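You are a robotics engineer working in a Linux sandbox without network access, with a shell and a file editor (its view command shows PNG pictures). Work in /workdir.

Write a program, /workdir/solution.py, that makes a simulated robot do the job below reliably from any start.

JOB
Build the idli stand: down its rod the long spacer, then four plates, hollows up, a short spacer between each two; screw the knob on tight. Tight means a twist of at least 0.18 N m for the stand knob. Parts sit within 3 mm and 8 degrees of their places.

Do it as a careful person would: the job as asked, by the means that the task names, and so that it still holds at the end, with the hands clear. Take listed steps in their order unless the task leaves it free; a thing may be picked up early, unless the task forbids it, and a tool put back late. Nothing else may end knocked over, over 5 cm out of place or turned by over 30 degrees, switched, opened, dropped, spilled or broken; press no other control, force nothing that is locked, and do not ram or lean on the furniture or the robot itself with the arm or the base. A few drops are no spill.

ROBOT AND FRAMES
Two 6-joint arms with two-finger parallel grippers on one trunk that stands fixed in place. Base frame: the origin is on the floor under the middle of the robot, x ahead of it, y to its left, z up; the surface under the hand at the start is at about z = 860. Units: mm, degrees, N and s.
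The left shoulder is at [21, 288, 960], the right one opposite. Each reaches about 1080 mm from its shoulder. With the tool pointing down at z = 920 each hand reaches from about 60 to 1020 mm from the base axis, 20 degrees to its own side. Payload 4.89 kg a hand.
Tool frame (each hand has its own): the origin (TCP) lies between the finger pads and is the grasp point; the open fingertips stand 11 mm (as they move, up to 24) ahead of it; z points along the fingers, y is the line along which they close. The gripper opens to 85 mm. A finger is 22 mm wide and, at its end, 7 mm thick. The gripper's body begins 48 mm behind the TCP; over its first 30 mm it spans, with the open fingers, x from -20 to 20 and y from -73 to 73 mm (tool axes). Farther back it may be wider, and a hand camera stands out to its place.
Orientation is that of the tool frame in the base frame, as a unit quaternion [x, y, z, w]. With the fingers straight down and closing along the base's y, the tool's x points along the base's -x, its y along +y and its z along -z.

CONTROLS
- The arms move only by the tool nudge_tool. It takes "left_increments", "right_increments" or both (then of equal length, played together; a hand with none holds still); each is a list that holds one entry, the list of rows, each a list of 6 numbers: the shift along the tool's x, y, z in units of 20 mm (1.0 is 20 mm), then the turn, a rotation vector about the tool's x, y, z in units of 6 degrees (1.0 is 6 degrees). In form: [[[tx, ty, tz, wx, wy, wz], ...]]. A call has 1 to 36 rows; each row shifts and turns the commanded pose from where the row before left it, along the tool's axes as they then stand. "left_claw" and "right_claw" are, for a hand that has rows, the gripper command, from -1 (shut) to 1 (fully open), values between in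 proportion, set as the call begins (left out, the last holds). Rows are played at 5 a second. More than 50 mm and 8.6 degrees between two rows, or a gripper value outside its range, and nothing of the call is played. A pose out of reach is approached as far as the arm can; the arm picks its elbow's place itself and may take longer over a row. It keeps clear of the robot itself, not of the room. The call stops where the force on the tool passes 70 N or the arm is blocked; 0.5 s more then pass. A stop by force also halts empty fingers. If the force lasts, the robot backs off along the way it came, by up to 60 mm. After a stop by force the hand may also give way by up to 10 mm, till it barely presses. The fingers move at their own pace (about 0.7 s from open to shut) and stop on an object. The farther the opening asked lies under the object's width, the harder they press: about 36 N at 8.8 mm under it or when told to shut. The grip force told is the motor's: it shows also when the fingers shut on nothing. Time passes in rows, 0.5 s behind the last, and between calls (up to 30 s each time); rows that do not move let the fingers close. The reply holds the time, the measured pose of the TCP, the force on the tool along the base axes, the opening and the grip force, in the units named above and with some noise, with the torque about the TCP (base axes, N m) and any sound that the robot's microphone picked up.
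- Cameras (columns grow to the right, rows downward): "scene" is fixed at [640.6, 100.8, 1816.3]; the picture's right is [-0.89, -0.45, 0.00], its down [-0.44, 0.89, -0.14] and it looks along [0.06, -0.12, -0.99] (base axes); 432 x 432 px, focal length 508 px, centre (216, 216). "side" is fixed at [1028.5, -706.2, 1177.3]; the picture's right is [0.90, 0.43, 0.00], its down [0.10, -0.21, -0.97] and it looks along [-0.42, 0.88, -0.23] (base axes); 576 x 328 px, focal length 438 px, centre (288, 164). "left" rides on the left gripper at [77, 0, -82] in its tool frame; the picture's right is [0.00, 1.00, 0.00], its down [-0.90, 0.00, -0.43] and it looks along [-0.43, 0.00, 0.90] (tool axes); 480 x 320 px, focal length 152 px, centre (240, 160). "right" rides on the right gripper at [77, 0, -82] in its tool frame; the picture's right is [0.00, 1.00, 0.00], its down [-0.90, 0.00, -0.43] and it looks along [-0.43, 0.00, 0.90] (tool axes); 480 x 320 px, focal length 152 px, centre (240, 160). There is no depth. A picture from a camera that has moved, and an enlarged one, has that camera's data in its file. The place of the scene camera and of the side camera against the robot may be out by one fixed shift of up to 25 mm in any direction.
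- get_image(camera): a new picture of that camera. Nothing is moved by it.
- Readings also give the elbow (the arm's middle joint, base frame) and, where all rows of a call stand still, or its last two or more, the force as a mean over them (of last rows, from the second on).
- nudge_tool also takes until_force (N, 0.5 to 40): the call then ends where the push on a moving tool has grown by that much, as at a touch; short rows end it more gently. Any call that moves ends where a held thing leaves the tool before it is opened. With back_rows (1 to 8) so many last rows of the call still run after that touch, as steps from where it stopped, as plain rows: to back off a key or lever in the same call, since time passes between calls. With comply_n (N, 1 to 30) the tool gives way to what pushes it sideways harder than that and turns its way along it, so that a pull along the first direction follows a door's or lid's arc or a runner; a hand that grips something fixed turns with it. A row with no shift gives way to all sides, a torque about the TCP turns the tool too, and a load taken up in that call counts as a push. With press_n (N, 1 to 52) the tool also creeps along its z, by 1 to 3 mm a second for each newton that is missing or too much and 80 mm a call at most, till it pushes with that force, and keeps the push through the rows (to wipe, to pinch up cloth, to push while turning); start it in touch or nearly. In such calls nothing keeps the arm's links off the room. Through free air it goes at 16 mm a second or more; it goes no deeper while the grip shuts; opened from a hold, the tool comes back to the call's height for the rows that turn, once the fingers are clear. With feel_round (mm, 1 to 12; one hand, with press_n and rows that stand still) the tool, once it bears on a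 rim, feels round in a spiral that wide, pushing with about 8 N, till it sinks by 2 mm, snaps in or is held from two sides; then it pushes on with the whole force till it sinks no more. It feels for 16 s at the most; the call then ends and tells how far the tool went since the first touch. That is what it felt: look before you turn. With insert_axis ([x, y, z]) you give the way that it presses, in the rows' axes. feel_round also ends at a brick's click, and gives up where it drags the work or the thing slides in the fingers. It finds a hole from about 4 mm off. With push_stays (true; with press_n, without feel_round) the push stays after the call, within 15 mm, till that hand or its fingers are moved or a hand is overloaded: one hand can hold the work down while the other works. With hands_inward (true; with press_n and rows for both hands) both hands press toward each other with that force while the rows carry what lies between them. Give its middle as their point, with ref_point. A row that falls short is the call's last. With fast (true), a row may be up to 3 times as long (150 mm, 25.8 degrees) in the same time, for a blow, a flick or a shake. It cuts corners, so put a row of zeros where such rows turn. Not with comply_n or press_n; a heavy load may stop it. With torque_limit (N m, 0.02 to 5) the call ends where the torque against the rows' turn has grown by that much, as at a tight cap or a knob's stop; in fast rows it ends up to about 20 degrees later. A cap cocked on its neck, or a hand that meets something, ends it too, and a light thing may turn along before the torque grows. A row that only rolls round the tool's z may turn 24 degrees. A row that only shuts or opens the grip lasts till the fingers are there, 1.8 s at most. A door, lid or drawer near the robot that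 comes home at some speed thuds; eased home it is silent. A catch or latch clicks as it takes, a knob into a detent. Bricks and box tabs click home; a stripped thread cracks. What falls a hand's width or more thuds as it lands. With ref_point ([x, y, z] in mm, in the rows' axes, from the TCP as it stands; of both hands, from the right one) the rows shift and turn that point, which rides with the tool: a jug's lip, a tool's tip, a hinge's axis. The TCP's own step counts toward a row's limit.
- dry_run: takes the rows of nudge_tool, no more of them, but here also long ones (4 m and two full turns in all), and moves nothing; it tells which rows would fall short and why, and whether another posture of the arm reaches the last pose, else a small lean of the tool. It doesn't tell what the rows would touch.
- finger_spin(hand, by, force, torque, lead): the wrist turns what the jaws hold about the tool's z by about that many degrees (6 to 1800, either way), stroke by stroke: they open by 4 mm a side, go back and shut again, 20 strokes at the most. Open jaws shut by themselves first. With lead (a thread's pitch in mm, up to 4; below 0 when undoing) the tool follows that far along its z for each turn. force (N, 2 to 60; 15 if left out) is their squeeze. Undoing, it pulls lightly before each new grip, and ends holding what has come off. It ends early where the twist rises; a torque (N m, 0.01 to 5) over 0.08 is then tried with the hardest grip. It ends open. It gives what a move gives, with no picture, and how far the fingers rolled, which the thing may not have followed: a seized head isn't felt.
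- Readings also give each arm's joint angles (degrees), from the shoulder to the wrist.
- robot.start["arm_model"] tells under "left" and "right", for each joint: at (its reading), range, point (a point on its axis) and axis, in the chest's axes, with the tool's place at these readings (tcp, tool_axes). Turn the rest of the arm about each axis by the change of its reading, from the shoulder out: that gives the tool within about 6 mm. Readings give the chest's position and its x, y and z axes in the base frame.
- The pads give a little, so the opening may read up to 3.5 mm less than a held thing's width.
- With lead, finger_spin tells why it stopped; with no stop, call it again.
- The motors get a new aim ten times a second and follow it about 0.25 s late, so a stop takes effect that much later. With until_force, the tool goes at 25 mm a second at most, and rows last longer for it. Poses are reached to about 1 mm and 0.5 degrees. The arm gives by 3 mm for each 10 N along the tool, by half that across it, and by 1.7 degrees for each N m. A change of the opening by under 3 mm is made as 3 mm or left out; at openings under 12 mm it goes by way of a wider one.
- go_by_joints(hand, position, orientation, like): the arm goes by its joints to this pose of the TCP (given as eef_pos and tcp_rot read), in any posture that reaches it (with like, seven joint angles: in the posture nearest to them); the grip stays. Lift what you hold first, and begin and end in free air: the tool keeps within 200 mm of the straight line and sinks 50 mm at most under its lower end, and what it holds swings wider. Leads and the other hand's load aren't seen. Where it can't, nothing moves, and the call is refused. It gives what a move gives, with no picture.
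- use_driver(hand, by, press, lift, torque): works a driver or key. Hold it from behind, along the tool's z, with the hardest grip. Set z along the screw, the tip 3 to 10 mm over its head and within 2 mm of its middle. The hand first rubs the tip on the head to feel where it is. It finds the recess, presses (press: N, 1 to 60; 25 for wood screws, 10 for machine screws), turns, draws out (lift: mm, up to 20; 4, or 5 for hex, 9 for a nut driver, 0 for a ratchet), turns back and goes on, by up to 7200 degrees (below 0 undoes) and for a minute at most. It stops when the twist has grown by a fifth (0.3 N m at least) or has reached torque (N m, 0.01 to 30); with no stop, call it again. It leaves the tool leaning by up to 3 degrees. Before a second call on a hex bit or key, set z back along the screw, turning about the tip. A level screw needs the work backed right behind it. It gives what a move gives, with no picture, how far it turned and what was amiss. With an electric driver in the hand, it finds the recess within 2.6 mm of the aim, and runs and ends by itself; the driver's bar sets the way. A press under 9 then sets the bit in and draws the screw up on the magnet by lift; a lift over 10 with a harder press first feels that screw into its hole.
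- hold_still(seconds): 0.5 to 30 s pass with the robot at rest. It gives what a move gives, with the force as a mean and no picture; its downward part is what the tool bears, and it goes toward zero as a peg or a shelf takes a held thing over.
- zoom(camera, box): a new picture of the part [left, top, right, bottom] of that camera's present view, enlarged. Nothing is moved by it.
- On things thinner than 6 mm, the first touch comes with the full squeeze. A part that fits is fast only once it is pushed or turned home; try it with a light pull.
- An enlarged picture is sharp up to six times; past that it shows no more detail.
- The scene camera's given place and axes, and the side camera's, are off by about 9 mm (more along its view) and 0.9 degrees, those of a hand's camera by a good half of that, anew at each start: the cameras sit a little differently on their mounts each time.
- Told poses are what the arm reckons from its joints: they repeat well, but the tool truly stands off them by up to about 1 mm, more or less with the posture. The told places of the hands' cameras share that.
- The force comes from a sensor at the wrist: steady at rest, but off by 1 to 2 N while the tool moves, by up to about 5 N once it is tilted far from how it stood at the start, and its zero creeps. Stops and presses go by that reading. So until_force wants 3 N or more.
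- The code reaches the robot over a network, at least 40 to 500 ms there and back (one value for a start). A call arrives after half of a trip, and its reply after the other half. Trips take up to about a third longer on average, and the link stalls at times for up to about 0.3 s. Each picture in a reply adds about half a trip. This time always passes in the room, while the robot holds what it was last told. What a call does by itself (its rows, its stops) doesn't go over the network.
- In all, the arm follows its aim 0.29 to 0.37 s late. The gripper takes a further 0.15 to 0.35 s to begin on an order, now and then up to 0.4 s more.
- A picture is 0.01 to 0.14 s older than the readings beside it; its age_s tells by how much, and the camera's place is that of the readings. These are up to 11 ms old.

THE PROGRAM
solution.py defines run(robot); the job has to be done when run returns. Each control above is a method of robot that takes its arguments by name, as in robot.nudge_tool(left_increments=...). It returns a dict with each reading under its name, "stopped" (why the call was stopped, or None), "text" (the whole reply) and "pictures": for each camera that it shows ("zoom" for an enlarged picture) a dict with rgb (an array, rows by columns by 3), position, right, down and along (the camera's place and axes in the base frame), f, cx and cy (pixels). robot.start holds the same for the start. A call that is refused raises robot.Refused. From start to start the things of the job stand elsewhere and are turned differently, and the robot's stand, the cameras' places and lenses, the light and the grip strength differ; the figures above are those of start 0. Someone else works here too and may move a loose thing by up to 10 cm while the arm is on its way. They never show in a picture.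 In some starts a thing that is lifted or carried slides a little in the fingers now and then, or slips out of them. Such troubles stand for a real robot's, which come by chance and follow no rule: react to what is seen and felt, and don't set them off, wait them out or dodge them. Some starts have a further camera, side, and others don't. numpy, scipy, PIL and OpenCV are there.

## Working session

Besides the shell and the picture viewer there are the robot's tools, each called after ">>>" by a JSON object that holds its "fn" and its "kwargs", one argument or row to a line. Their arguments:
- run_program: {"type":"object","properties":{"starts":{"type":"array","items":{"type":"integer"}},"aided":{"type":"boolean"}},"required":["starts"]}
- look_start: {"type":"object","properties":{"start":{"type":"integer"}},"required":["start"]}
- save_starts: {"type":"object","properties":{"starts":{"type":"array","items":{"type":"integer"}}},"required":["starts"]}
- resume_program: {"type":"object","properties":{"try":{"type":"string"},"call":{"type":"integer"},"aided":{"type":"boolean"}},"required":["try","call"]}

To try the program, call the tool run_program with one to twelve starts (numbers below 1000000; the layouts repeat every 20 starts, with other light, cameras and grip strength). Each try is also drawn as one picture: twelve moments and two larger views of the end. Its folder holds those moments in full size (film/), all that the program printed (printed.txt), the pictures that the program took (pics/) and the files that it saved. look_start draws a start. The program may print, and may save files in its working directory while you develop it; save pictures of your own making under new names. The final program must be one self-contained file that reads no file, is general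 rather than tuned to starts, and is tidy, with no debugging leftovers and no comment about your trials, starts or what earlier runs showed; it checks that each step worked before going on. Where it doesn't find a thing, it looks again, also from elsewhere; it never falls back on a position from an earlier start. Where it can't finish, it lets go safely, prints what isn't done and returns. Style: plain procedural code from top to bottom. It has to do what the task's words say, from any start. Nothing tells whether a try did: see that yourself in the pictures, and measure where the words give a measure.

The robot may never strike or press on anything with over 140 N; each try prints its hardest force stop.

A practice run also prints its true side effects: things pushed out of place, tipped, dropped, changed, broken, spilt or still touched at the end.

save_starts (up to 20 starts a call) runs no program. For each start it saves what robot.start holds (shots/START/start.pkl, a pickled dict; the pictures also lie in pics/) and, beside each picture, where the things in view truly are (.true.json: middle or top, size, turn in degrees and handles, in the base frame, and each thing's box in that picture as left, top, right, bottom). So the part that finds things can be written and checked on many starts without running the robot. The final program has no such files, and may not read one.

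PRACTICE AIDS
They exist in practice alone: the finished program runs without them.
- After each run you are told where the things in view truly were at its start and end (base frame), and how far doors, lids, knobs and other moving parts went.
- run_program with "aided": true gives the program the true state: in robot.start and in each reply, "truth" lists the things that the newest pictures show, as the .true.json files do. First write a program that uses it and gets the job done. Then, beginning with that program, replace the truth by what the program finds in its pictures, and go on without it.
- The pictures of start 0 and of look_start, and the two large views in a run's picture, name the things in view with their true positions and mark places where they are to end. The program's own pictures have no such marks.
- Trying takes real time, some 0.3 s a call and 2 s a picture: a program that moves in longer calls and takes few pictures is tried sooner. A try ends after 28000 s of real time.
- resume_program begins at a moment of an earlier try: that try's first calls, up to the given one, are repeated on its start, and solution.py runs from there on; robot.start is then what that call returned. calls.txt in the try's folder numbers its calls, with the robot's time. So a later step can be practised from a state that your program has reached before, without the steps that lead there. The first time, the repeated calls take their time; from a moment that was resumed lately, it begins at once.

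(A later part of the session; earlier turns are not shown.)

```bash
cd /workdir; cat solution.py | sed -n 760,1090p
```

```text
        if missing(job, "plate"):
            inspect(job, spot, "plate")
    for heading in range(0, 360, 45):
        if missing(job, *SMALL):
            inspect(job, job.rod + 66 * direction(heading), reach=26)
    for deck in [top_deck(job)] + plates:
        if missing(job, *SMALL):
            inspect_dish(job, deck)


def take_stock(job):
    """Finds the stand, the loose parts and the clutter anew, from further places while something is missing."""
    former_rod, former_parts = [] if job.rod is None else [job.rod], job.parts
    job.rod, job.parts, job.maybe, pictures, empty = None, [], [], [], []
    for shift in ((0, 0), (-90, -120), (-90, 120), (-90, -400), (-90, 400)):
        pictures += survey(job, np.array(shift))
        if job.rod is None and not find_stand(job, pictures, former_rod):
            continue
        while former_parts:
            part = former_parts.pop()
            inspect(job, part.middle, part.kind)
        find_parts(job, pictures, empty)
        if not any(shift):
            search_nooks(job)
        if not missing(job, *SIZES):
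            break
    if job.rod is None:
        raise GiveUp("the stand was not found")
    for part in sorted(job.maybe, key=lambda part: -part.fit):
        if all(apart(part.middle, spot) > 12 for spot in job.misses):
            enlist(job, part, last_resort=True)
    map_clutter(job, pictures)


def next_part(job, kind):
    """The loose part of a kind to take next: one that has fallen, or else the nearest to the stand."""
    if not any(part.kind == kind for part in job.parts):
        take_stock(job)
    parts = [part for part in job.parts if part.kind == kind]
    if not parts:
        raise GiveUp(f"no {kind} was found")
    return min(parts, key=lambda part: (not part.fallen, apart(part.middle, job.rod)))


# ---------------------------------------------------------------- planning grips
# A grip names the arm, its pose and its way in, the part's width between the fingers and the gap with which they
# go round it. Grips are scored; after one has failed, job.doubt blurs the scores, so that others get their turn.

CORNER = np.array([-11.0, 0.0, 24.3])  # the fingers' lowest corner in the tool frame, at a positive tilt
LOWER_TIP = np.array([0.0, 49.5, 11.0])  # the lowest corner of the wide open fingers, at a positive bank
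KNOB_HOLD = np.array([0.0, 0.0, 20.7])  # the knob's middle in the tool frame while it is screwed on
KNOB_GAP = 42.0  # opening with which the fingers pass round the knob on the rod
HOLLOW = 34.0  # radius of the sphere that a plate's hollow is cut from


@lru_cache(maxsize=None)
def hand_balls(opening):
    """Balls (x, y, z, radius) in the tool frame that enclose the hand; those of radius 2 are the fingertips."""
    half = opening / 2
    balls = [(0, 0, z, 40) for z in (-115, -145, -175, -205)] + [(0, 0, -242, 52), (84, 0, -96, 22), (58, 0, -115, 12)]
    for x, y in product((-1, 1), repeat=2):
        balls += [(9 * x, y * (half + 5), 22.3, 2), (3 * x, y * (half + 5), 22.3, 2), (9 * x, y * (half + 2), 22.3, 2),
                  (6 * x, y * (half + 3.5), 13, 4.5), (6 * x, y * (half + 5), 1, 7), (10 * x, y * (half + 10), -18, 10),
                  (8 * x, y * (half + 22), -35, 12), (-45, 8 * y, -100 + 9 * x, 14), (0, y * (39 + 17 * x), -66, 20)]
    return np.array(balls, float)


def surroundings(job, near, without=None, stand=True, sure=False):
    """What stands around a place, as columns (x, y, radius, bottom, top), and the hollow that a part lies in."""
    base = job.rod[2] - ROD
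    columns, hollow = [], None
    dishes = [(part.middle, part.axis, 0, part is without) for part in job.parts if part.kind == "plate"]
    if stand:
        for radius, top in ((3, job.rod[2]), (9, seat_of(job, "knob")[2] - 14), (48, base + FOOT - 3)):
            columns.append((*job.rod[:2], radius, 0, top))
        dishes += [(top_deck(job), UP, base + 36, False)] * (stacked(job) > 0)
    for middle, axis, bottom, in_hand in dishes:
        rim = [middle + 66 * direction(heading)[:2] @ square_to(axis) for heading in range(0, 360, 6)]
        columns += [(x, y, 4, bottom + 4, z + 3) for x, y, z in rim]
        columns += [(*middle[:2], 66, bottom, middle[2] - 0.5)] * (not in_hand)
        if without is not None and not in_hand and apart(without.middle, middle) < 55:
            underside = without.middle[2] - depth_under(without.kind, without.axis)
            if -16 < underside - middle[2] < -4:
                hollow = np.r_[without.middle[:2], middle[2] - 12 + HOLLOW]
    for part in job.parts:
        if part is not without:
            radius = 9 if part.kind == "plate" else reach_of(part)
            columns.append((*part.middle[:2], radius, 0, part.middle[2] + depth_under(part.kind, -part.axis)))
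    # The pictures overrate the clutter's height, so unless one can be sure, its upper part is only avoided if possible.
    capped = job.clutter if sure else np.minimum(job.clutter, [np.inf] * 4 + [job.counter + 50])
    firm, doubtful = np.vstack([np.reshape(columns, (-1, 5)), capped]), job.clutter[job.clutter[:, 4] > capped[:, 4]]
    return SimpleNamespace(firm=firm[apart(firm[:, :3], near) < 450], doubtful=doubtful, hollow=hollow)


def gaps_to(columns, balls, overhangs):
    """The gap between each ball and each column; unless overhangs count, the columns reach down to the counter."""
    sideways = np.hypot(balls[:, :1] - columns[:, 0], balls[:, 1:2] - columns[:, 1]) - columns[:, 2]
    upward = np.maximum(balls[:, 2:3] - columns[:, 4], (columns[:, 3] - balls[:, 2:3]) * overhangs)
    return np.hypot(np.maximum(sideways, 0), np.maximum(upward, 0)) - balls[:, 3:]


def way_in(job, pose):
    """From a low pose to where the hand hovers before it: straight up, or backward out from under the stack."""
    if stacked(job) and apart(pose[:3], job.rod) < 125 and pose[2] < job.rod[2] - ROD + 40:
        return -55 * tool_axes(*pose[3:])[:, 2]
    return 35 * UP


def room(job, arm, pose, gap, around):
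    """A score for the room that the hand has at a pose and on its way in; None where it can't take the pose."""
    way = way_in(job, pose)
    wrist = arm_balls(arm, pose)
    if wrist is None or not reaches(arm, overhead(job, shifted(pose, way))):
        return None
    tips, rest = 8.0, 20.0
    for share in (0, 1) if way[0] == 0 else (0, 0.25, 0.5, 0.75, 1):
        balls = hand_balls(gap + 12 * (share == 1))
        middles = np.vstack([pose[:3] + balls[:, :3] @ tool_axes(*pose[3:]).T, wrist[:, :3]]) + share * way
        balls = np.c_[middles, np.r_[balls[:, 3], wrist[:, 3]]]
        if np.any(middles[:, 2] - floor_at(job, middles, balls[:, 3]) < balls[:, 3] * 1.2 - 1):
            return None
        gaps = gaps_to(around.firm, balls, share < 1)
        if around.hollow is not None:
            inside = HOLLOW - np.linalg.norm(middles - around.hollow, axis=1) - balls[:, 3]
            gaps = np.where(around.firm[:, 2] == 66, np.maximum(gaps, inside[:, None]), gaps)
        gaps = gaps.min(1, initial=20.0)
        tips, rest = min(tips, gaps[balls[:, 3] < 5].min()), min(rest, gaps[balls[:, 3] > 5].min())
        if tips < 0 or rest < 1:
            return None
    clear = gaps_to(around.doubtful, balls - np.r_[way, 0], False).min(initial=50.0)
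    return tips + 0.6 * rest + 0.2 * clear - 25 * (clear < 0)


def ranked(job, arm, poses, width, around):
    """The grips at those of some poses that leave the hand room, the roomiest and easiest first."""
    grips = []
    for pose in poses:
        for margin in (13, 6):
            score = room(job, arm, pose, round(width) + margin, around)
            if score is not None:
                score += margin - abs(pose[3] - 65 * arm.side) / 25 + job.doubt * job.chance.normal()
                grips.append(SimpleNamespace(arm=arm, pose=pose, way=way_in(job, pose), width=width,
                                             gap=width + margin, score=score))
                break
    return sorted(grips, key=lambda grip: -grip.score)


def passable(job, arm, start, end):
    return all(reaches(arm, pose) for pose in between(overhead(job, start), overhead(job, end)))


def sighting_poses(job, kind, pose):
    """Two poses short of the rod from which its tip shows past the part in the hand."""
    back = -direction(pose[3]) * (130 if kind == "plate" else 70)
    return [shifted(overhead(job, pose), back + aside * direction(pose[3] + 90)) for aside in (35, -35)]


def plan_threading(job, part):
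    """A grip for an upright spacer or plate, with the pose in which to seat it, or None."""
    size, seat = SIZES[part.kind], seat_of(job, part.kind)
    ends = (part.middle, surroundings(job, part.middle, part)), (seat, surroundings(job, seat, part, stand=False))
    plans = []
    for arm in job.arms:
        picks, puts = (ranked(job, arm, [pose_with(CORNER, middle + size.grip * UP, heading, size.tilt)
                                         for heading in arm.side * np.arange(0, 400, 10)], size.width, around)
                       for middle, around in ends)
        plans += product(picks, puts[:10])
    for pick, put in sorted(plans, key=lambda plan: -plan[0].score - plan[1].score):
        if passable(job, pick.arm, pick.pose, np.mean(sighting_poses(job, part.kind, put.pose), 0)):
            return pick, put
    return None


def stroke_range(arm, place):
    """The highest and the lowest heading at which the upright tool can stand at a place, or None."""
    headings = [heading for heading in arm.side * np.arange(-90, 450, 5)
                if reaches(arm, np.r_[place, heading, 0])]
    return (max(headings) - 5, min(headings) + 5) if len(headings) > 20 else None


def screwing_arms(job):
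    return [arm for arm in job.arms if stroke_range(arm, job.rod + 95 * UP)]


def plan_screwing(job, part):
    """A grip from above for the upright knob, or None."""
    around, grips = surroundings(job, part.middle, part), []
    for arm in screwing_arms(job):
        poses = [pose_with(KNOB_HOLD, part.middle, heading, 0) for heading in arm.side * np.arange(0, 400, 10)]
        grips += ranked(job, arm, poses, SIZES["knob"].width, around)[:1]
    grip = max(grips, key=lambda grip: grip.score - np.linalg.norm(job.rod - grip.arm.base) / 50, default=None)
    return grip and (grip, None)


def free_spots(job, part):
    """Level places for setting a part down, the best first: roomy, near, and well back from the counter's edge."""
    spots = level_grid(job, 40.0, 0.0).reshape(-1, 3)
    spots = spots[(np.abs(off_board(job, spots)) > reach_of(part) + 15) & (spots[:, 0] > job.front + 150)
                  & (np.abs(apart(spots, job.rod) - 280) < 130)]
    spots[:, 2] = floor_at(job, spots)
    arms = screwing_arms(job) if part.kind == "knob" else job.arms
    scored = []
    for spot in spots:
        columns = surroundings(job, spot, part).firm
        gap = (apart(columns[:, :3], spot) - columns[:, 2]).min(initial=160)
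        if gap > reach_of(part) + 25 and min(apart(spot, arm.base) for arm in arms) < 720:
            score = gap - apart(spot, part.middle) / 10 + min(spot[0] - job.front, 300) / 5
            scored.append((score + 10 * job.doubt * job.chance.normal(), spot))
    return [spot for _, spot in sorted(scored, key=lambda entry: -entry[0])[:12]]


@lru_cache(maxsize=None)
def holding_point(kind, *bounds):
    """Where in the tool frame to hold a part's middle, or None. Each bound is a tilt of the tool, and how far
    the fingers may then reach down from that middle."""
    if kind == "knob":
        return np.array([0.0, 0.0, 18.0])
    points = np.array([0, 0, 14.0]) + lattice((16, 0, 16), 0.5)
    for tilt, depth in bounds:
        up = tool_axes(0, tilt).T @ UP
        points = points[points @ up - min(up @ CORNER, up @ (CORNER * [-1, 1, 1])) <= depth]
    return points[np.linalg.norm(points - [0, 0, 14], axis=1).argmin()] if len(points) else None


def handlings(part, heading, tilt):
    """Ways to hold a part with the tool turned so, and to tip it by tilting the tool:
    their merit, the held point, the tool's tilt afterwards, and the part's depth under its middle then."""
    endwise = abs(part.axis @ direction(heading + 90))
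    # Raising the tool's tilt takes as much off the part's lean toward the heading.
    toward = np.degrees(np.arctan2(part.axis @ direction(heading), part.axis[2]))
    if part.kind == "plate":
        if endwise < 0.2 and -46 < tilt + toward < 51:
            yield -60 * endwise, holding_point("plate", (round(tilt + toward), -1)), tilt + toward, SIZES["plate"].half
        return
    depth = depth_under(part.kind, part.axis)
    first = (tilt, round(depth - 1.5, 1))
    for higher in (0, 3.5) if endwise < 0.9 else (0, 3.5, 7):
        hold = holding_point(part.kind, first) - higher * tool_axes(0, tilt).T @ UP
        yield -2 * higher - 60 * endwise * np.sqrt(1 - min(endwise, 1) ** 2), hold, tilt, depth
    if endwise > 0.12:
        return
    goals = {0: 100}
    if part.kind != "knob":
        goals |= {180: 100, -180: 100}
    elif abs(toward) > 100:
        goals |= {90: 50, -90: 50}
    for goal, merit in goals.items():
        after, depth = np.clip(tilt + toward - goal, -45, 60), depth_under(part.kind, direction(0, goal))
        hold = holding_point(part.kind, first, (round(after), round(depth + 2.5, 1)))
        if abs(tilt + toward - goal - after) < 6 and hold is not None:
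            yield merit, hold, after, depth


def plan_shift(job, part):
    """A grip, a pose and a free spot for setting a part down, upright if one grip allows that; or None."""
    around = surroundings(job, part.middle, part)
    bearing = np.degrees(np.arctan2(part.axis[1], part.axis[0]))
    options = []
    for arm, heading in product(job.arms, bearing + 15 * np.arange(-38, 39)):
        slant = np.degrees(np.arccos(np.clip(part.axis @ direction(heading + 90), -1, 1)))
        width = SIZES[part.kind].width
        if part.kind != "plate":
            width = depth_under(part.kind, direction(0, slant)) + depth_under(part.kind, -direction(0, slant))
        for tilt in range(-45, 61, 15):
            if reaches(arm, np.r_[part.middle, heading, tilt]):
                for merit, hold, after, depth in handlings(part, heading, tilt):
                    for grip in ranked(job, arm, [pose_with(hold, part.middle, heading, tilt)], width, around):
                        grip.score += merit - (abs(tilt - 10) + abs(after - 10)) / 20
                        options.append((grip, hold, after, depth))
    spots = [(spot, surroundings(job, spot, part, sure=True)) for spot in free_spots(job, part)]
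    for grip, hold, after, depth in sorted(options, key=lambda option: -option[0].score)[:40]:
        axis = tool_axes(*grip.pose[3:]).T @ part.axis
        for spot, there in spots:
            poses = [pose_with(hold, spot + (depth + 4) * UP, heading, after)
                     for heading in grip.arm.side * np.arange(30, 170, 15)]
            # A part that will still be lying is easiest to take again with its top toward the robot.
            for put in sorted(ranked(job, grip.arm, poses, grip.width, there),
                              key=lambda put: 15 * tool_axes(*put.pose[3:])[0] @ axis - put.score):
                if passable(job, grip.arm, grip.pose, put.pose):
                    return grip, put, spot
    return None


def inward_of(pose):
    """The level direction in which the fingers of a banked pose point."""
    return direction(pose[3] + 90 * np.sign(pose[5]))


def swing_over(part, pick, put):
    """The poses that take a plate, held by its rim, from one banked grip through the vertical to the other."""
    laid = np.r_[part.middle + 30 * UP - 80 * inward_of(put.pose), put.pose[3:5], 0.85 * put.pose[5]]
    return [np.r_[part.middle + 120 * UP - 45 * inward_of(pick.pose), pick.pose[3:]],
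            *(np.r_[part.middle + 165 * UP, grip.pose[3:5], 0] for grip in (pick, put)), shifted(laid, 80 * UP), laid]


def plan_turning(job, part):
    """Two banked grips just off an upturned plate's rim, to scoop it up and to lay it down again; or None.
    Scooping pushes the plate along a little, so it is best done away from the counter's edge."""
    around, plans = surroundings(job, part.middle, part), []
    for arm in job.arms:
        sides = []
        for side in (-1, 1):
            poses = [pose_with(LOWER_TIP * [1, side, 1], part.middle - 90 * direction(heading + 90 * side),
                               heading, 0, 60 * side) for heading in arm.side * np.arange(0, 400, 15)]
            sides.append(ranked(job, arm, poses, 72, around))
        plans += [*product(*sides), *product(*sides[::-1])]
    plans.sort(key=lambda plan: -2 * plan[0].score - 9 * inward_of(plan[0].pose)[0] - plan[1].score)
    for pick, put in plans:
        route = [pick.pose, *swing_over(part, pick, put)]
        if all(reaches(pick.arm, pose) for start, end in zip(route, route[1:]) for pose in between(start, end)):
            return pick, put
    return None


# ---------------------------------------------------------------- handling the parts

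def holds(arm):
    """Whether the part that a hand took is still between its fingers."""
    return arm.load is not None and reading(arm, "opening") > 9


def feel(arm, goal, force=5.0):
    """Goes to a pose slowly and stops at a touch. Returns how far short of it the hand ends."""
    move(arm, goal, step=5, until_force=force)
    return np.linalg.norm((arm.pose - goal)[:3])


def let_go(job, arm, gap):
    """Opens the fingers round a part and takes the hand away."""
    set_jaws(arm, gap)
    arm.load = None
```

```bash
cd /workdir; cat solution.py | sed -n 1090,1383p
```

```text
    arm.load = None
    feel(arm, shifted(arm.pose, way_in(job, arm.pose)), 10)
    move(arm, overhead(job, arm.pose))


def reach_round(job, part, grip):
    """Checks that a part is still there and brings the open fingers round it. Returns whether they got there."""
    arm, size = grip.arm, SIZES[part.kind]
    hover = shifted(grip.pose, grip.way)
    travel(job, arm, overhead(job, hover))
    set_jaws(arm, grip.gap + 12)
    job.blocked = all(feel(arm, hover, 8) > 5 for _ in range(2))
    picture = close_up(arm, part.middle + (size.half - 3) * part.axis, 55)
    seen = fit_near([picture], size.shape, part.middle, (5, 5, 0), part.axis)
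    if job.blocked or seen.fit < 0.55:
        return False
    grip.pose, part.middle = shifted(grip.pose, seen.middle - part.middle), seen.middle
    set_jaws(arm, grip.gap)
    move(arm, shifted(grip.pose, 0.85 * grip.way))
    back = grip.way / np.linalg.norm(grip.way)
    short = feel(arm, grip.pose)
    if short > 1.5:
        move(arm, shifted(arm.pose, 1.5 * back))
        set_jaws(arm, grip.width + 3)
        short = feel(arm, grip.pose)
    if short > 0.7:
        move(arm, shifted(arm.pose, 0.7 * back))
    job.blocked = short > 6
    return not job.blocked


def pick_up(job, part, grip):
    """Takes a part and lifts it. Returns whether the hand holds it."""
    arm = grip.arm
    job.parts = [other for other in job.parts if other is not part]
    if reach_round(job, part, grip):
        set_jaws(arm, 0)
        grip.pose = arm.pose
        arm.load = SimpleNamespace(kind=part.kind, grip=grip, point=arm.axes.T @ (part.middle - arm.pose[:3]))
    if not holds(arm):
        job.doubt += 1.3
        job.misses.append(part.middle)
        let_go(job, arm, max(grip.gap, reading(arm, "opening")))
        return False
    overlap = SIZES["plate"].radius + reach_of(part) + 6 - apart(part.middle + grip.way, job.rod)
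    if overlap > 0 and part.middle[2] < top_deck(job)[2] - 20:
        outward = (part.middle + grip.way - job.rod) * [1, 1, 0] / apart(part.middle + grip.way, job.rod)
        grip.way = overlap * outward + (grip.way if grip.way[0] else 4 * UP)
    feel(arm, shifted(grip.pose, grip.way), 10)
    hanging = max(depth_under(part.kind, part.axis) - SIZES[part.kind].half, 0)
    move(arm, shifted(overhead(job, arm.pose), hanging * UP), CARRY)
    return holds(arm)


def set_down(job, arm, put=None):
    """Sets what a hand still holds down by touch: as planned, or else back where it was taken."""
    if holds(arm):
        put = put or arm.load.grip
        fly(job, arm, overhead(job, shifted(put.pose, put.way)), CARRY)
        for shift in (put.way, 3 * UP, -8 * UP):
            for _ in range(2):
                short = feel(arm, shifted(put.pose, shift), 4) if holds(arm) else 0
                if short < 18:
                    break
            if short > 2 and shift is not put.way:
                break
        let_go(job, arm, put.gap)
    arm.load = None


def track_down(job, kind, spot):
    """Looks for a part where it should be; if it isn't there, or the hand met something, for everything."""
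    if not inspect(job, spot, kind) or job.blocked:
        take_stock(job)


def turn_over(job, part, pick, put):
    """Scoops an upturned plate up by its rim, swings it through the vertical and lays it down on its other side."""
    arm = pick.arm
    job.parts = [other for other in job.parts if other is not part]
    travel(job, arm, overhead(job, pick.pose)[:5])
    set_jaws(arm, 85)
    arm.pose = np.r_[arm.pose, 0]
    move(arm, overhead(job, pick.pose))
    job.blocked = feel(arm, shifted(pick.pose, -13 * UP), 4) > 6
    if not job.blocked:
        feel(arm, shifted(arm.pose, 29 * inward_of(pick.pose) + UP), 10)
        set_jaws(arm, 0)
        for pose in swing_over(part, pick, put):
            if reading(arm, "opening") > 3:
                feel(arm, pose, 10)
        set_jaws(arm, 30)
        feel(arm, shifted(arm.pose, -30 * arm.axes[:, 2]), 10)
    move(arm, overhead(job, arm.pose))
    move(arm, np.r_[arm.pose[:5], 0])
    arm.pose = arm.pose[:5]


def shift_part(job, part):
    """Deals with a part that can't be used as it lies, or else with one in its way:
    an upturned plate is turned over, any other part is set on a free spot, turned toward upright."""
    for other in sorted(job.parts, key=lambda other: apart(other.middle, part.middle)):
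        if apart(other.middle, part.middle) > reach_of(other) + 100:
            continue
        if other.kind == "plate" and lean_of(other) > 90:
            if plan := plan_turning(job, other):
                turn_over(job, other, *plan)
                return track_down(job, other.kind, other.middle)
        elif plan := plan_shift(job, other):
            pick, put, spot = plan
            taken = pick_up(job, other, pick)
            set_down(job, put.arm, put)
            return track_down(job, other.kind, spot if taken else other.middle)
    raise GiveUp(f"the {part.kind} lies where no hand can take it")


def in_hand(arm):
    """The mouth of the held part's bore in the tool frame; None if the part is gone or sits askew."""
    if not holds(arm):
        return None
    kind, size = arm.load.kind, SIZES[arm.load.kind]
    place, axes = measured(arm)
    due = place + axes @ arm.load.point
    picture = close_up(arm, due + (size.half - 5) * UP, 50)
    seen = fit_near([picture], size.shape, due, (4, 4, 12))
    if kind == "plate":
        seen = refine([close_up(arm, due, 170)], kind, seen.middle, UP, may_tilt=True)
    if seen.fit < 0.4 or apart(seen.middle, due) > 3 or lean_of(seen) > 3.5:
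        return None
    return axes.T @ (seen.middle + size.mouth * seen.axis - place)


def sight_rod(job, arm, poses):
    """Corrects the rod's place by what the hand's own camera sees from some poses. Returns whether it is there."""
    shape, mark = ("hub", top_deck(job)) if arm.load.kind == "knob" else ("rod", job.rod)
    pictures = []
    for pose in poses:
        fly(job, arm, pose, CARRY)
        if not holds(arm):
            return False
        pictures.append(close_up(arm, job.rod, 45))
    seen = fit_near(pictures, shape, mark, (15, 15, 0))
    job.blocked = seen.fit < 0.5
    if not job.blocked:
        job.rod = job.rod + seen.middle - mark
    return not job.blocked


def lower_on_rod(arm, seat_z):
    """Lowers the hand to a height, and gives way to the side where the part catches. Returns how far short it ends."""
    free = reading(arm, "force")
    for _ in range(10):
        feel(arm, np.r_[arm.pose[:2], seat_z - 7, arm.pose[3:]], 4)
        short = arm.pose[2] - seat_z
        if short < 3.5 or not holds(arm):
            break
        push = (reading(arm, "force") - free)[:2]
        move(arm, shifted(arm.pose, np.r_[0.5 * push / max(np.linalg.norm(push), 0.5), 1.5]))
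    return short


def is_seated(job, kind):
    """Whether a part shows on top of the stack, in its place."""
    size, seat = SIZES[kind], seat_of(job, kind)
    pictures = look_round(job, seat + size.half * UP, 60)
    seen = fit_near(pictures, size.shape, seat, (6, 6, 17))
    if seen.fit < 0.5 or not -3.5 < seen.middle[2] - seat[2] < 2.2:
        return False
    job.rod = np.r_[seen.middle[:2], job.rod[2]]
    return True


def thread(job, kind, put):
    """Lowers the spacer or plate in a hand down the rod. Returns whether it has left the hand there."""
    arm = put.arm
    for _ in range(3):
        mouth = in_hand(arm) if sight_rod(job, arm, sighting_poses(job, kind, put.pose)) else None
        if mouth is None:
            break
        above = pose_with(mouth, job.rod + 15 * UP, *put.pose[3:])
        if not fly(job, arm, above, CARRY) and holds(arm):
            break
        depth = job.rod[2] - seat_of(job, kind)[2] - SIZES[kind].mouth
        if not holds(arm) or lower_on_rod(arm, above[2] - 15 - depth) < depth - 10 or not holds(arm):
            set_jaws(arm, put.gap)
            arm.load = None
            feel(arm, shifted(arm.pose, -50 * arm.axes[:, 2]), 8)
            return True
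    return False


def twist(arm, angle, step, **options):
    """Turns the upright tool clockwise, as seen from above. Returns why it stopped early, or None."""
    count = int(np.ceil(angle / step))
    stopped = play(arm, [[0, 0, 0, 0, 0, angle / count / 6]] * count, **options)
    place, arm.axes = measured(arm)
    heading = np.degrees(np.arctan2(arm.axes[1, 0], arm.axes[0, 0]))
    arm.pose = np.r_[place, arm.pose[3] - (arm.pose[3] - heading + 10) % 360 + 10, 0]
    return stopped


def regrip(arm, pose):
    """Lets go of the knob on the rod, goes to a pose and shuts the fingers again. Returns the idle torque reading."""
    set_jaws(arm, KNOB_GAP)
    move(arm, shifted(arm.pose, 8 * UP))
    move(arm, shifted(pose, 4 * UP))
    move(arm, pose)
    idle = reading(arm, "wrist_torque")[2]
    set_jaws(arm, 0)
    return idle


def tighten(arm, idle):
    """Turns the seated knob on in small steps. Returns the twist that it took in two steps running.
    The hand presses down so that the foot stays put, about as hard as it can without sliding down the knob."""
    height, press, twists = arm.pose[2], 17.0, [0.0]
    while len(twists) < 45 and min(twists[-2:]) < TIGHT:
        twist(arm, 4, 2, press_n=press, push_stays=True)
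        twists.append(abs(reading(arm, "wrist_torque")[2] - idle))
        press = min(press + 0.5, 30)
        if arm.pose[2] < height - 4:
            regrip(arm, np.r_[arm.pose[:2], height, arm.pose[3:]])
            press -= 4
    return np.minimum(twists[1:], twists[:-1]).max()


def screw_on(job, arm):
    """Runs the knob in a hand down the thread and tightens it. Returns whether it has left the hand there."""
    first, last = stroke_range(arm, job.rod + 95 * UP)
    sightings = [np.r_[job.rod + 95 * UP, heading, 0] for heading in (first - 180, first)]
    mouth = in_hand(arm) if sight_rod(job, arm, sightings) else None
    if mouth is None:
        return False
    seated = pose_with(KNOB_HOLD, seat_of(job, "knob"), first, 0)
    on_tip = job.rod[2] - 3 + mouth[2]
    move(arm, np.r_[seated[:2], on_tip + 15, first, 0], CARRY)
    if not holds(arm) or lower_on_rod(arm, on_tip - 1.5) > 3.5:
        return False
    idle = []
    for _ in range(14):
        stopped = holds(arm) and twist(arm, arm.pose[3] - last, 15, press_n=10, torque_limit=0.12)
        height = np.clip(arm.pose[2] - seated[2], 0, 6)
        idle.append(regrip(arm, shifted(seated, height * UP)))
        if not holds(arm) or stopped and height < 3:
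            break
    job.twist = tighten(arm, np.mean(idle)) if holds(arm) else 0.0
    let_go(job, arm, KNOB_GAP)
    return True


def put_on(job, kind):
    """Gets the next part onto the rod, whatever befalls it on the way."""
    job.doubt = 0
    for _ in range(20):
        part = next_part(job, kind)
        plan = None
        if lean_of(part) < SIZES[kind].askew:
            plan = plan_screwing(job, part) if kind == "knob" else plan_threading(job, part)
        if plan is None:
            shift_part(job, part)
            job.doubt += 0.7
            continue
        (pick, put), spot = plan, part.middle
        if pick_up(job, part, pick):
            left_there = screw_on(job, pick.arm) if kind == "knob" else thread(job, kind, put)
            if left_there and is_seated(job, kind):
                return
            if not holds(pick.arm):
                spot = job.rod if left_there else pick.arm.pose[:3]
        job.doubt += 0.7
        set_down(job, pick.arm)
        track_down(job, kind, spot)
        if missing(job, kind) and is_seated(job, kind):
            return
    raise GiveUp(f"the {kind} could not be put on")


def run(robot):
    job = SimpleNamespace(arms=[make_arm(robot, "left"), make_arm(robot, "right")], counter=COUNTER, rod=None,
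                          parts=[], maybe=[], misses=[], done=[], blocked=False, twist=0.0, doubt=0,
                          chance=np.random.default_rng(0))
    try:
        find_board(job)
        for kind in ORDER:
            put_on(job, kind)
            job.done.append(kind)
        if job.twist < TIGHT - 0.07:
            raise GiveUp("the knob could not be turned tight")
        print(f"The stand is built; its knob took a twist of {job.twist:.2f} N m.")
    except (GiveUp, robot.Refused) as trouble:
        print(f"Not finished: {trouble}. Still to be put on: {', '.join(ORDER[len(job.done):]) or 'nothing'}.")
    for arm in job.arms:
        set_down(job, arm)
        fly(job, arm, arm.rest)
```

```bash
cd /workdir; ls runs/050_start403/film; ls runs/050_start403/pics | wc -l; ls runs/050_start403/pics | sed -n 1,400p | tr '\n' ' ' | cut -c1-4000; echo; awk '$2>850 && $2<1330' runs/050_start403/calls.txt | awk '{printf "%s:%s:%s ", $1,$2,substr($4,1,4)}'
```

```text
00_0s.png
01_74s.png
02_180s.png
03_364s.png
04_693s.png
05_956s.png
06_1315s.png
07_1796s.png
08_2458s.png
09_2873s.png
10_3355s.png
11_3839s.png
1190
000_left.json 000_left.png 000_right.json 000_right.png 000_scene.json 000_scene.png 000_side.json 000_side.png 004_left.json 004_left.png 008_right.json 008_right.png 012_left.json 012_left.png 014_left.json 014_left.png 017_left.json 017_left.png 019_left.json 019_left.png 022_left.json 022_left.png 024_left.json 024_left.png 027_left.json 027_left.png 031_right.json 031_right.png 033_right.json 033_right.png 036_right.json 036_right.png 038_right.json 038_right.png 041_right.json 041_right.png 043_right.json 043_right.png 046_right.json 046_right.png 050_zoom.json 050_zoom.png 053_zoom.json 053_zoom.png 055_zoom.json 055_zoom.png 058_zoom.json 058_zoom.png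 060_zoom.json 060_zoom.png 063_zoom.json 063_zoom.png 065_zoom.json 065_zoom.png 071_zoom.json 071_zoom.png 074_zoom.json 074_zoom.png 078_zoom.json 078_zoom.png 080_zoom.json 080_zoom.png 086_zoom.json 086_zoom.png 090_zoom.json 090_zoom.png 092_zoom.json 092_zoom.png 098_zoom.json 098_zoom.png 1000_right.json 1000_right.png 1002_right.json 1002_right.png 1004_right.json 1004_right.png 1006_right.json 1006_right.png 1008_right.json 1008_right.png 1011_zoom.json 1011_zoom.png 1013_zoom.json 1013_zoom.png 1015_zoom.json 1015_zoom.png 1017_zoom.json 1017_zoom.png 1019_zoom.json 1019_zoom.png 1021_zoom.json 1021_zoom.png 1023_zoom.json 1023_zoom.png 1025_zoom.json 1025_zoom.png 1029_zoom.json 1029_zoom.png 1032_zoom.json 1032_zoom.png 1035_zoom.json 1035_zoom.png 1037_zoom.json 1037_zoom.png 103_zoom.json 103_zoom.png 1040_zoom.json 1040_zoom.png 1042_zoom.json 1042_zoom.png 1047_zoom.json 1047_zoom.png 1049_zoom.json 1049_zoom.png 1053_zoom.json 1053_zoom.png 1055_zoom.json 1055_zoom.png 1057_left.json 1057_left.png 1059_left.json 1059_left.png 105_zoom.json 105_zoom.png 1061_left.json 1061_left.png 1063_left.json 1063_left.png 1065_left.json 1065_left.png 1067_left.json 1067_left.png 1069_left.json 1069_left.png 1072_right.json 1072_right.png 1074_right.json 1074_right.png 1076_right.json 1076_right.png 1078_right.json 1078_right.png 1080_right.json 1080_right.png 1082_right.json 1082_right.png 1084_right.json 1084_right.png 1087_zoom.json 1087_zoom.png 1089_zoom.json 1089_zoom.png 108_zoom.json 108_zoom.png 1094_zoom.json 1094_zoom.png 1096_zoom.json 1096_zoom.png 1100_zoom.json 1100_zoom.png 1102_zoom.json 1102_zoom.png 1104_zoom.json 1104_zoom.png 1106_zoom.json 1106_zoom.png 1108_zoom.json 1108_zoom.png 1110_zoom.json 1110_zoom.png 1114_zoom.json 1114_zoom.png 1118_zoom.json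 1118_zoom.png 111_zoom.json 111_zoom.png 1121_zoom.json 1121_zoom.png 1123_zoom.json 1123_zoom.png 1127_zoom.json 1127_zoom.png 1130_left.json 1130_left.png 1132_left.json 1132_left.png 1134_left.json 1134_left.png 1136_left.json 1136_left.png 1138_left.json 1138_left.png 1141_left.json 1141_left.png 1143_left.json 1143_left.png 1146_right.json 1146_right.png 1148_right.json 1148_right.png 114_zoom.json 114_zoom.png 1152_right.json 1152_right.png 1154_right.json 1154_right.png 1156_right.json 1156_right.png 1158_right.json 1158_right.png 1160_right.json 1160_right.png 1162_zoom.json 1162_zoom.png 1164_zoom.json 1164_zoom.png 1168_zoom.json 1168_zoom.png 116_zoom.json 116_zoom.png 1171_zoom.json 1171_zoom.png 1174_zoom.json 1174_zoom.png 1178_zoom.json 1178_zoom.png 1180_zoom.json 1180_zoom.png 1182_zoom.json 1182_zoom.png 1184_zoom.json 1184_zoom.png 1186_zoom.json 1186_zoom.png 118_zoom.json 118_zoom.png 1191_zoom.json 1191_zoom.png 1193_zoom.json 1193_zoom.png 1195_zoom.json 1195_zoom.png 1197_zoom.json 1197_zoom.png 1201_zoom.json 1201_zoom.png 1204_left.json 1204_left.png 1206_left.json 1206_left.png 1208_left.json 1208_left.png 120_zoom.json 120_zoom.png 1210_left.json 1210_left.png 1212_left.json 1212_left.png 1214_left.json 1214_left.png 1216_left.json 1216_left.png 1219_right.json 1219_right.png 1221_right.json 1221_right.png 1223_right.json 1223_right.png 1225_right.json 1225_right.png 1227_right.json 1227_right.png 1229_right.json 1229_right.png 1231_right.json 1231_right.png 1234_zoom.js

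365:853.0:nudg 366:853.4:zoom 367:856.2:nudg 368:857.7:nudg 369:860.0:nudg 370:862.9:nudg 371:865.5:nudg 372:868.9:nudg 373:871.7:nudg 374:872.1:zoom 375:874.5:nudg 376:874.9:zoom 377:875.5:zoom 378:878.1:nudg 379:879.8:nudg 380:883.6:nudg 381:886.2:nudg 382:889.4:nudg 383:891.0:nudg 384:895.3:nudg 385:898.3:nudg 386:898.7:zoom 387:901.7:nudg 388:902.1:zoom 389:905.3:nudg 390:905.7:zoom 391:909.1:nudg 392:911.9:nudg 393:919.0:nudg 394:919.5:zoom 395:922.3:nudg 396:923.7:nudg 397:926.2:nudg 398:929.0:nudg 399:931.6:nudg 400:934.4:nudg 401:936.0:nudg 402:938.4:nudg 403:938.8:zoom 404:941.2:nudg 405:941.6:zoom 406:945.2:nudg 407:952.4:nudg 408:956.2:nudg 409:956.6:zoom 410:961.0:nudg 411:969.3:nudg 412:973.1:nudg 413:975.9:nudg 414:982.9:nudg 415:983.3:zoom 416:986.1:nudg 417:987.5:nudg 418:989.9:nudg 419:992.5:nudg 420:995.1:nudg 421:998.3:nudg 422:1001.4:nudg 423:1001.7:zoom 424:1004.1:nudg 425:1004.5:zoom 426:1005.1:zoom 427:1005.7:zoom 428:1009.0:nudg 429:1010.6:nudg 430:1013.7:nudg 431:1016.3:nudg 432:1019.7:nudg 433:1021.1:nudg 434:1023.0:nudg 435:1023.4:zoom 436:1025.9:nudg 437:1026.3:zoom 438:1029.5:nudg 439:1029.9:zoom 440:1036.9:nudg 441:1040.2:nudg 442:1043.0:nudg 443:1050.8:nudg 444:1051.2:zoom 445:1053.6:nudg 446:1056.3:nudg 447:1058.3:nudg 448:1061.8:nudg 449:1062.1:zoom 450:1064.6:nudg 451:1065.0:zoom 452:1068.2:nudg 453:1068.6:zoom 454:1073.1:nudg 455:1075.4:nudg 456:1075.7:get_ 457:1078.5:nudg 458:1078.9:get_ 459:1081.8:nudg 460:1082.1:get_ 461:1084.8:nudg 462:1085.1:get_ 463:1087.3:nudg 464:1087.7:get_ 465:1089.8:nudg 466:1090.2:get_ 467:1092.8:nudg 468:1093.2:get_ 469:1095.8:nudg 470:1098.3:nudg 471:1098.7:get_ 472:1101.5:nudg 473:1101.9:get_ 474:1104.7:nudg 475:1105.0:get_ 476:1107.6:nudg 477:1108.0:get_ 478:1111.1:nudg 479:1111.4:get_ 480:1114.5:nudg 481:1114.9:get_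 482:1117.7:nudg 483:1118.1:get_ 484:1122.3:nudg 485:1125.4:nudg 486:1125.8:zoom 487:1128.8:nudg 488:1129.2:zoom 489:1132.4:nudg 490:1132.8:zoom 491:1137.3:nudg 492:1139.7:nudg 493:1140.1:zoom 494:1143.4:nudg 495:1143.8:zoom 496:1147.5:nudg 497:1147.9:zoom 498:1156.2:nudg 499:1160.6:nudg 500:1163.5:nudg 501:1171.3:nudg 502:1171.7:zoom 503:1174.5:nudg 504:1176.0:nudg 505:1178.4:nudg 506:1181.0:nudg 507:1183.6:nudg 508:1187.1:nudg 509:1190.7:nudg 510:1198.3:nudg 511:1200.9:nudg 512:1202.6:nudg 513:1205.2:nudg 514:1207.8:nudg 515:1210.0:nudg 516:1213.8:nudg 517:1217.3:nudg 518:1217.7:zoom 519:1220.1:nudg 520:1220.5:zoom 521:1224.3:nudg 522:1224.6:zoom 523:1232.9:nudg 524:1235.1:nudg 525:1242.9:nudg 526:1243.3:zoom 527:1246.1:nudg 528:1247.6:nudg 529:1250.0:nudg 530:1252.6:nudg 531:1255.3:nudg 532:1258.7:nudg 533:1263.8:nudg 534:1271.6:nudg 535:1274.2:nudg 536:1276.2:nudg 537:1278.8:nudg 538:1281.4:nudg 539:1283.6:nudg 540:1288.6:nudg 541:1290.0:nudg 542:1292.4:nudg 543:1292.8:zoom 544:1295.2:nudg 545:1295.6:zoom 546:1299.2:nudg 547:1299.6:zoom 548:1305.0:nudg 549:1307.4:nudg 550:1315.1:nudg 551:1315.5:zoom 552:1318.3:nudg 553:1319.7:nudg 554:1322.1:nudg 555:1324.7:nudg 556:1327.3:nudg 557:1329.9:nudg 
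```

```bash
cd /workdir; awk '$2>1330 && $2<1560' runs/050_start403/calls.txt | awk '{printf "%s:%s:%s ", $1,$2,substr($4,1,4)}'; echo; cat > /tmp/m.py <<'E'
import sys,glob
from PIL import Image, ImageDraw
d=sys.argv[1]; ids=sys.argv[3:]
W,H=320,214
im=Image.new('RGB',(W*4,H*((len(ids)+3)//4)))
for k,i in enumerate(ids):
    f=glob.glob(f'{d}/pics/{int(i):03d}_*.png')[0]
    p=Image.open(f).convert('RGB').resize((W,H))
    ImageDraw.Draw(p).text((3,3),i,fill='yellow')
    im.paste(p,(W*(k%4),H*(k//4)))
im.save(sys.argv[2])
E
python3 /tmp/m.py runs/050_start403 v/m403.png 444 449 451 453 486 488 490 493 495 497 502 518 520 522 526 543 545 547 551
```

```text
558:1331.4:nudg 559:1334.1:nudg 560:1334.5:zoom 561:1337.8:nudg 562:1338.2:zoom 563:1341.8:nudg 564:1342.1:zoom 565:1346.7:nudg 566:1347.1:get_ 567:1349.9:nudg 568:1350.4:get_ 569:1353.2:nudg 570:1353.5:get_ 571:1356.2:nudg 572:1356.5:get_ 573:1358.9:nudg 574:1359.3:get_ 575:1361.5:nudg 576:1361.9:get_ 577:1364.5:nudg 578:1364.8:get_ 579:1367.4:nudg 580:1369.8:nudg 581:1370.2:get_ 582:1373.0:nudg 583:1373.4:get_ 584:1376.2:nudg 585:1376.6:get_ 586:1379.2:nudg 587:1379.6:get_ 588:1381.8:nudg 589:1382.2:get_ 590:1384.4:nudg 591:1384.7:get_ 592:1387.5:nudg 593:1387.9:get_ 594:1392.0:nudg 595:1395.1:nudg 596:1395.4:zoom 597:1398.4:nudg 598:1398.8:zoom 599:1402.0:nudg 600:1402.4:zoom 601:1407.2:nudg 602:1407.7:zoom 603:1411.3:nudg 604:1411.7:zoom 605:1415.7:nudg 606:1416.0:zoom 607:1423.8:nudg 608:1426.8:nudg 609:1434.5:nudg 610:1434.8:zoom 611:1437.4:nudg 612:1438.8:nudg 613:1441.2:nudg 614:1443.8:nudg 615:1446.4:nudg 616:1448.4:nudg 617:1450.2:nudg 618:1452.8:nudg 619:1453.2:zoom 620:1457.2:nudg 621:1457.7:zoom 622:1463.7:nudg 623:1464.0:zoom 624:1468.2:nudg 625:1468.5:get_ 626:1471.5:nudg 627:1471.9:get_ 628:1474.7:nudg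 629:1475.1:get_ 630:1477.7:nudg 631:1478.0:get_ 632:1480.5:nudg 633:1480.9:get_ 634:1483.1:nudg 635:1483.5:get_ 636:1486.0:nudg 637:1486.4:get_ 638:1489.0:nudg 639:1491.4:nudg 640:1491.8:get_ 641:1494.6:nudg 642:1494.9:get_ 643:1497.7:nudg 644:1498.1:get_ 645:1500.7:nudg 646:1501.0:get_ 647:1503.2:nudg 648:1503.7:get_ 649:1505.8:nudg 650:1506.2:get_ 651:1509.0:nudg 652:1509.4:get_ 653:1513.4:nudg 654:1516.4:nudg 655:1516.8:zoom 656:1519.9:nudg 657:1520.2:zoom 658:1523.4:nudg 659:1523.9:zoom 660:1528.6:nudg 661:1529.0:zoom 662:1532.6:nudg 663:1533.0:zoom 664:1537.6:nudg 665:1537.9:zoom 666:1544.0:nudg 667:1544.4:zoom 668:1547.4:nudg 669:1547.8:zoom 670:1550.3:nudg 671:1550.7:zoom 672:1557.5:nudg Traceback (most recent call last):
  File "/tmp/m.py", line 7, in <module>
    f=glob.glob(f'{d}/pics/{int(i):03d}_*.png')[0]
      ~~~~~~~~~~~~~~~~~~~~~~~~~~~~~~~~~~~~~~~~~^^^
IndexError: list index out of range
```

View /workdir/v/m403.png

```text
The path /workdir/v/m403.png does not exist. Please provide a valid path.
```

```bash
cd /workdir; ls runs/050_start403/pics | grep png | sort -n | awk -F_ '$1>400 && $1<680' | tr '\n' ' '
```

```text
401_zoom.png 406_zoom.png 409_zoom.png 411_zoom.png 413_zoom.png 417_zoom.png 426_zoom.png 428_zoom.png 429_zoom.png 438_zoom.png 440_zoom.png 442_zoom.png 447_zoom.png 456_zoom.png 458_zoom.png 463_zoom.png 469_zoom.png 477_zoom.png 479_zoom.png 480_zoom.png 481_zoom.png 490_zoom.png 492_zoom.png 494_zoom.png 499_zoom.png 504_zoom.png 507_zoom.png 509_zoom.png 512_left.png 514_left.png 516_left.png 518_left.png 520_left.png 522_left.png 524_left.png 527_right.png 529_right.png 531_right.png 533_right.png 535_right.png 537_right.png 539_right.png 543_zoom.png 545_zoom.png 547_zoom.png 550_zoom.png 552_zoom.png 554_zoom.png 559_zoom.png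 576_zoom.png 578_zoom.png 580_zoom.png 585_zoom.png 602_zoom.png 604_zoom.png 606_zoom.png 611_zoom.png 620_zoom.png 622_zoom.png 624_zoom.png 626_left.png 628_left.png 630_left.png 632_left.png 634_left.png 636_left.png 638_left.png 641_right.png 643_right.png 645_right.png 647_right.png 649_right.png 652_right.png 654_right.png 657_zoom.png 659_zoom.png 661_zoom.png 663_zoom.png 665_zoom.png 667_zoom.png 671_zoom.png 
```

```bash
cd /workdir; ls runs/050_start403/pics | grep png | sort -n | awk -F_ '$1>670 && $1<740' | tr '\n' ' '; python3 /tmp/m.py runs/050_start403 v/m403.png 499 504 507 509 550 552 554 559 576 578 580 585 602 604 606 611 620 622 624 663 665 667 671
```

```text
671_zoom.png 680_zoom.png 682_zoom.png 685_zoom.png 687_left.png 689_left.png 691_left.png 693_left.png 695_left.png 697_left.png 699_left.png 702_right.png 704_right.png 706_right.png 708_right.png 710_right.png 712_right.png 714_right.png 717_zoom.png 719_zoom.png 721_zoom.png 723_zoom.png 725_zoom.png 728_zoom.png 730_zoom.png 732_zoom.png 734_zoom.png 738_zoom.png 
```

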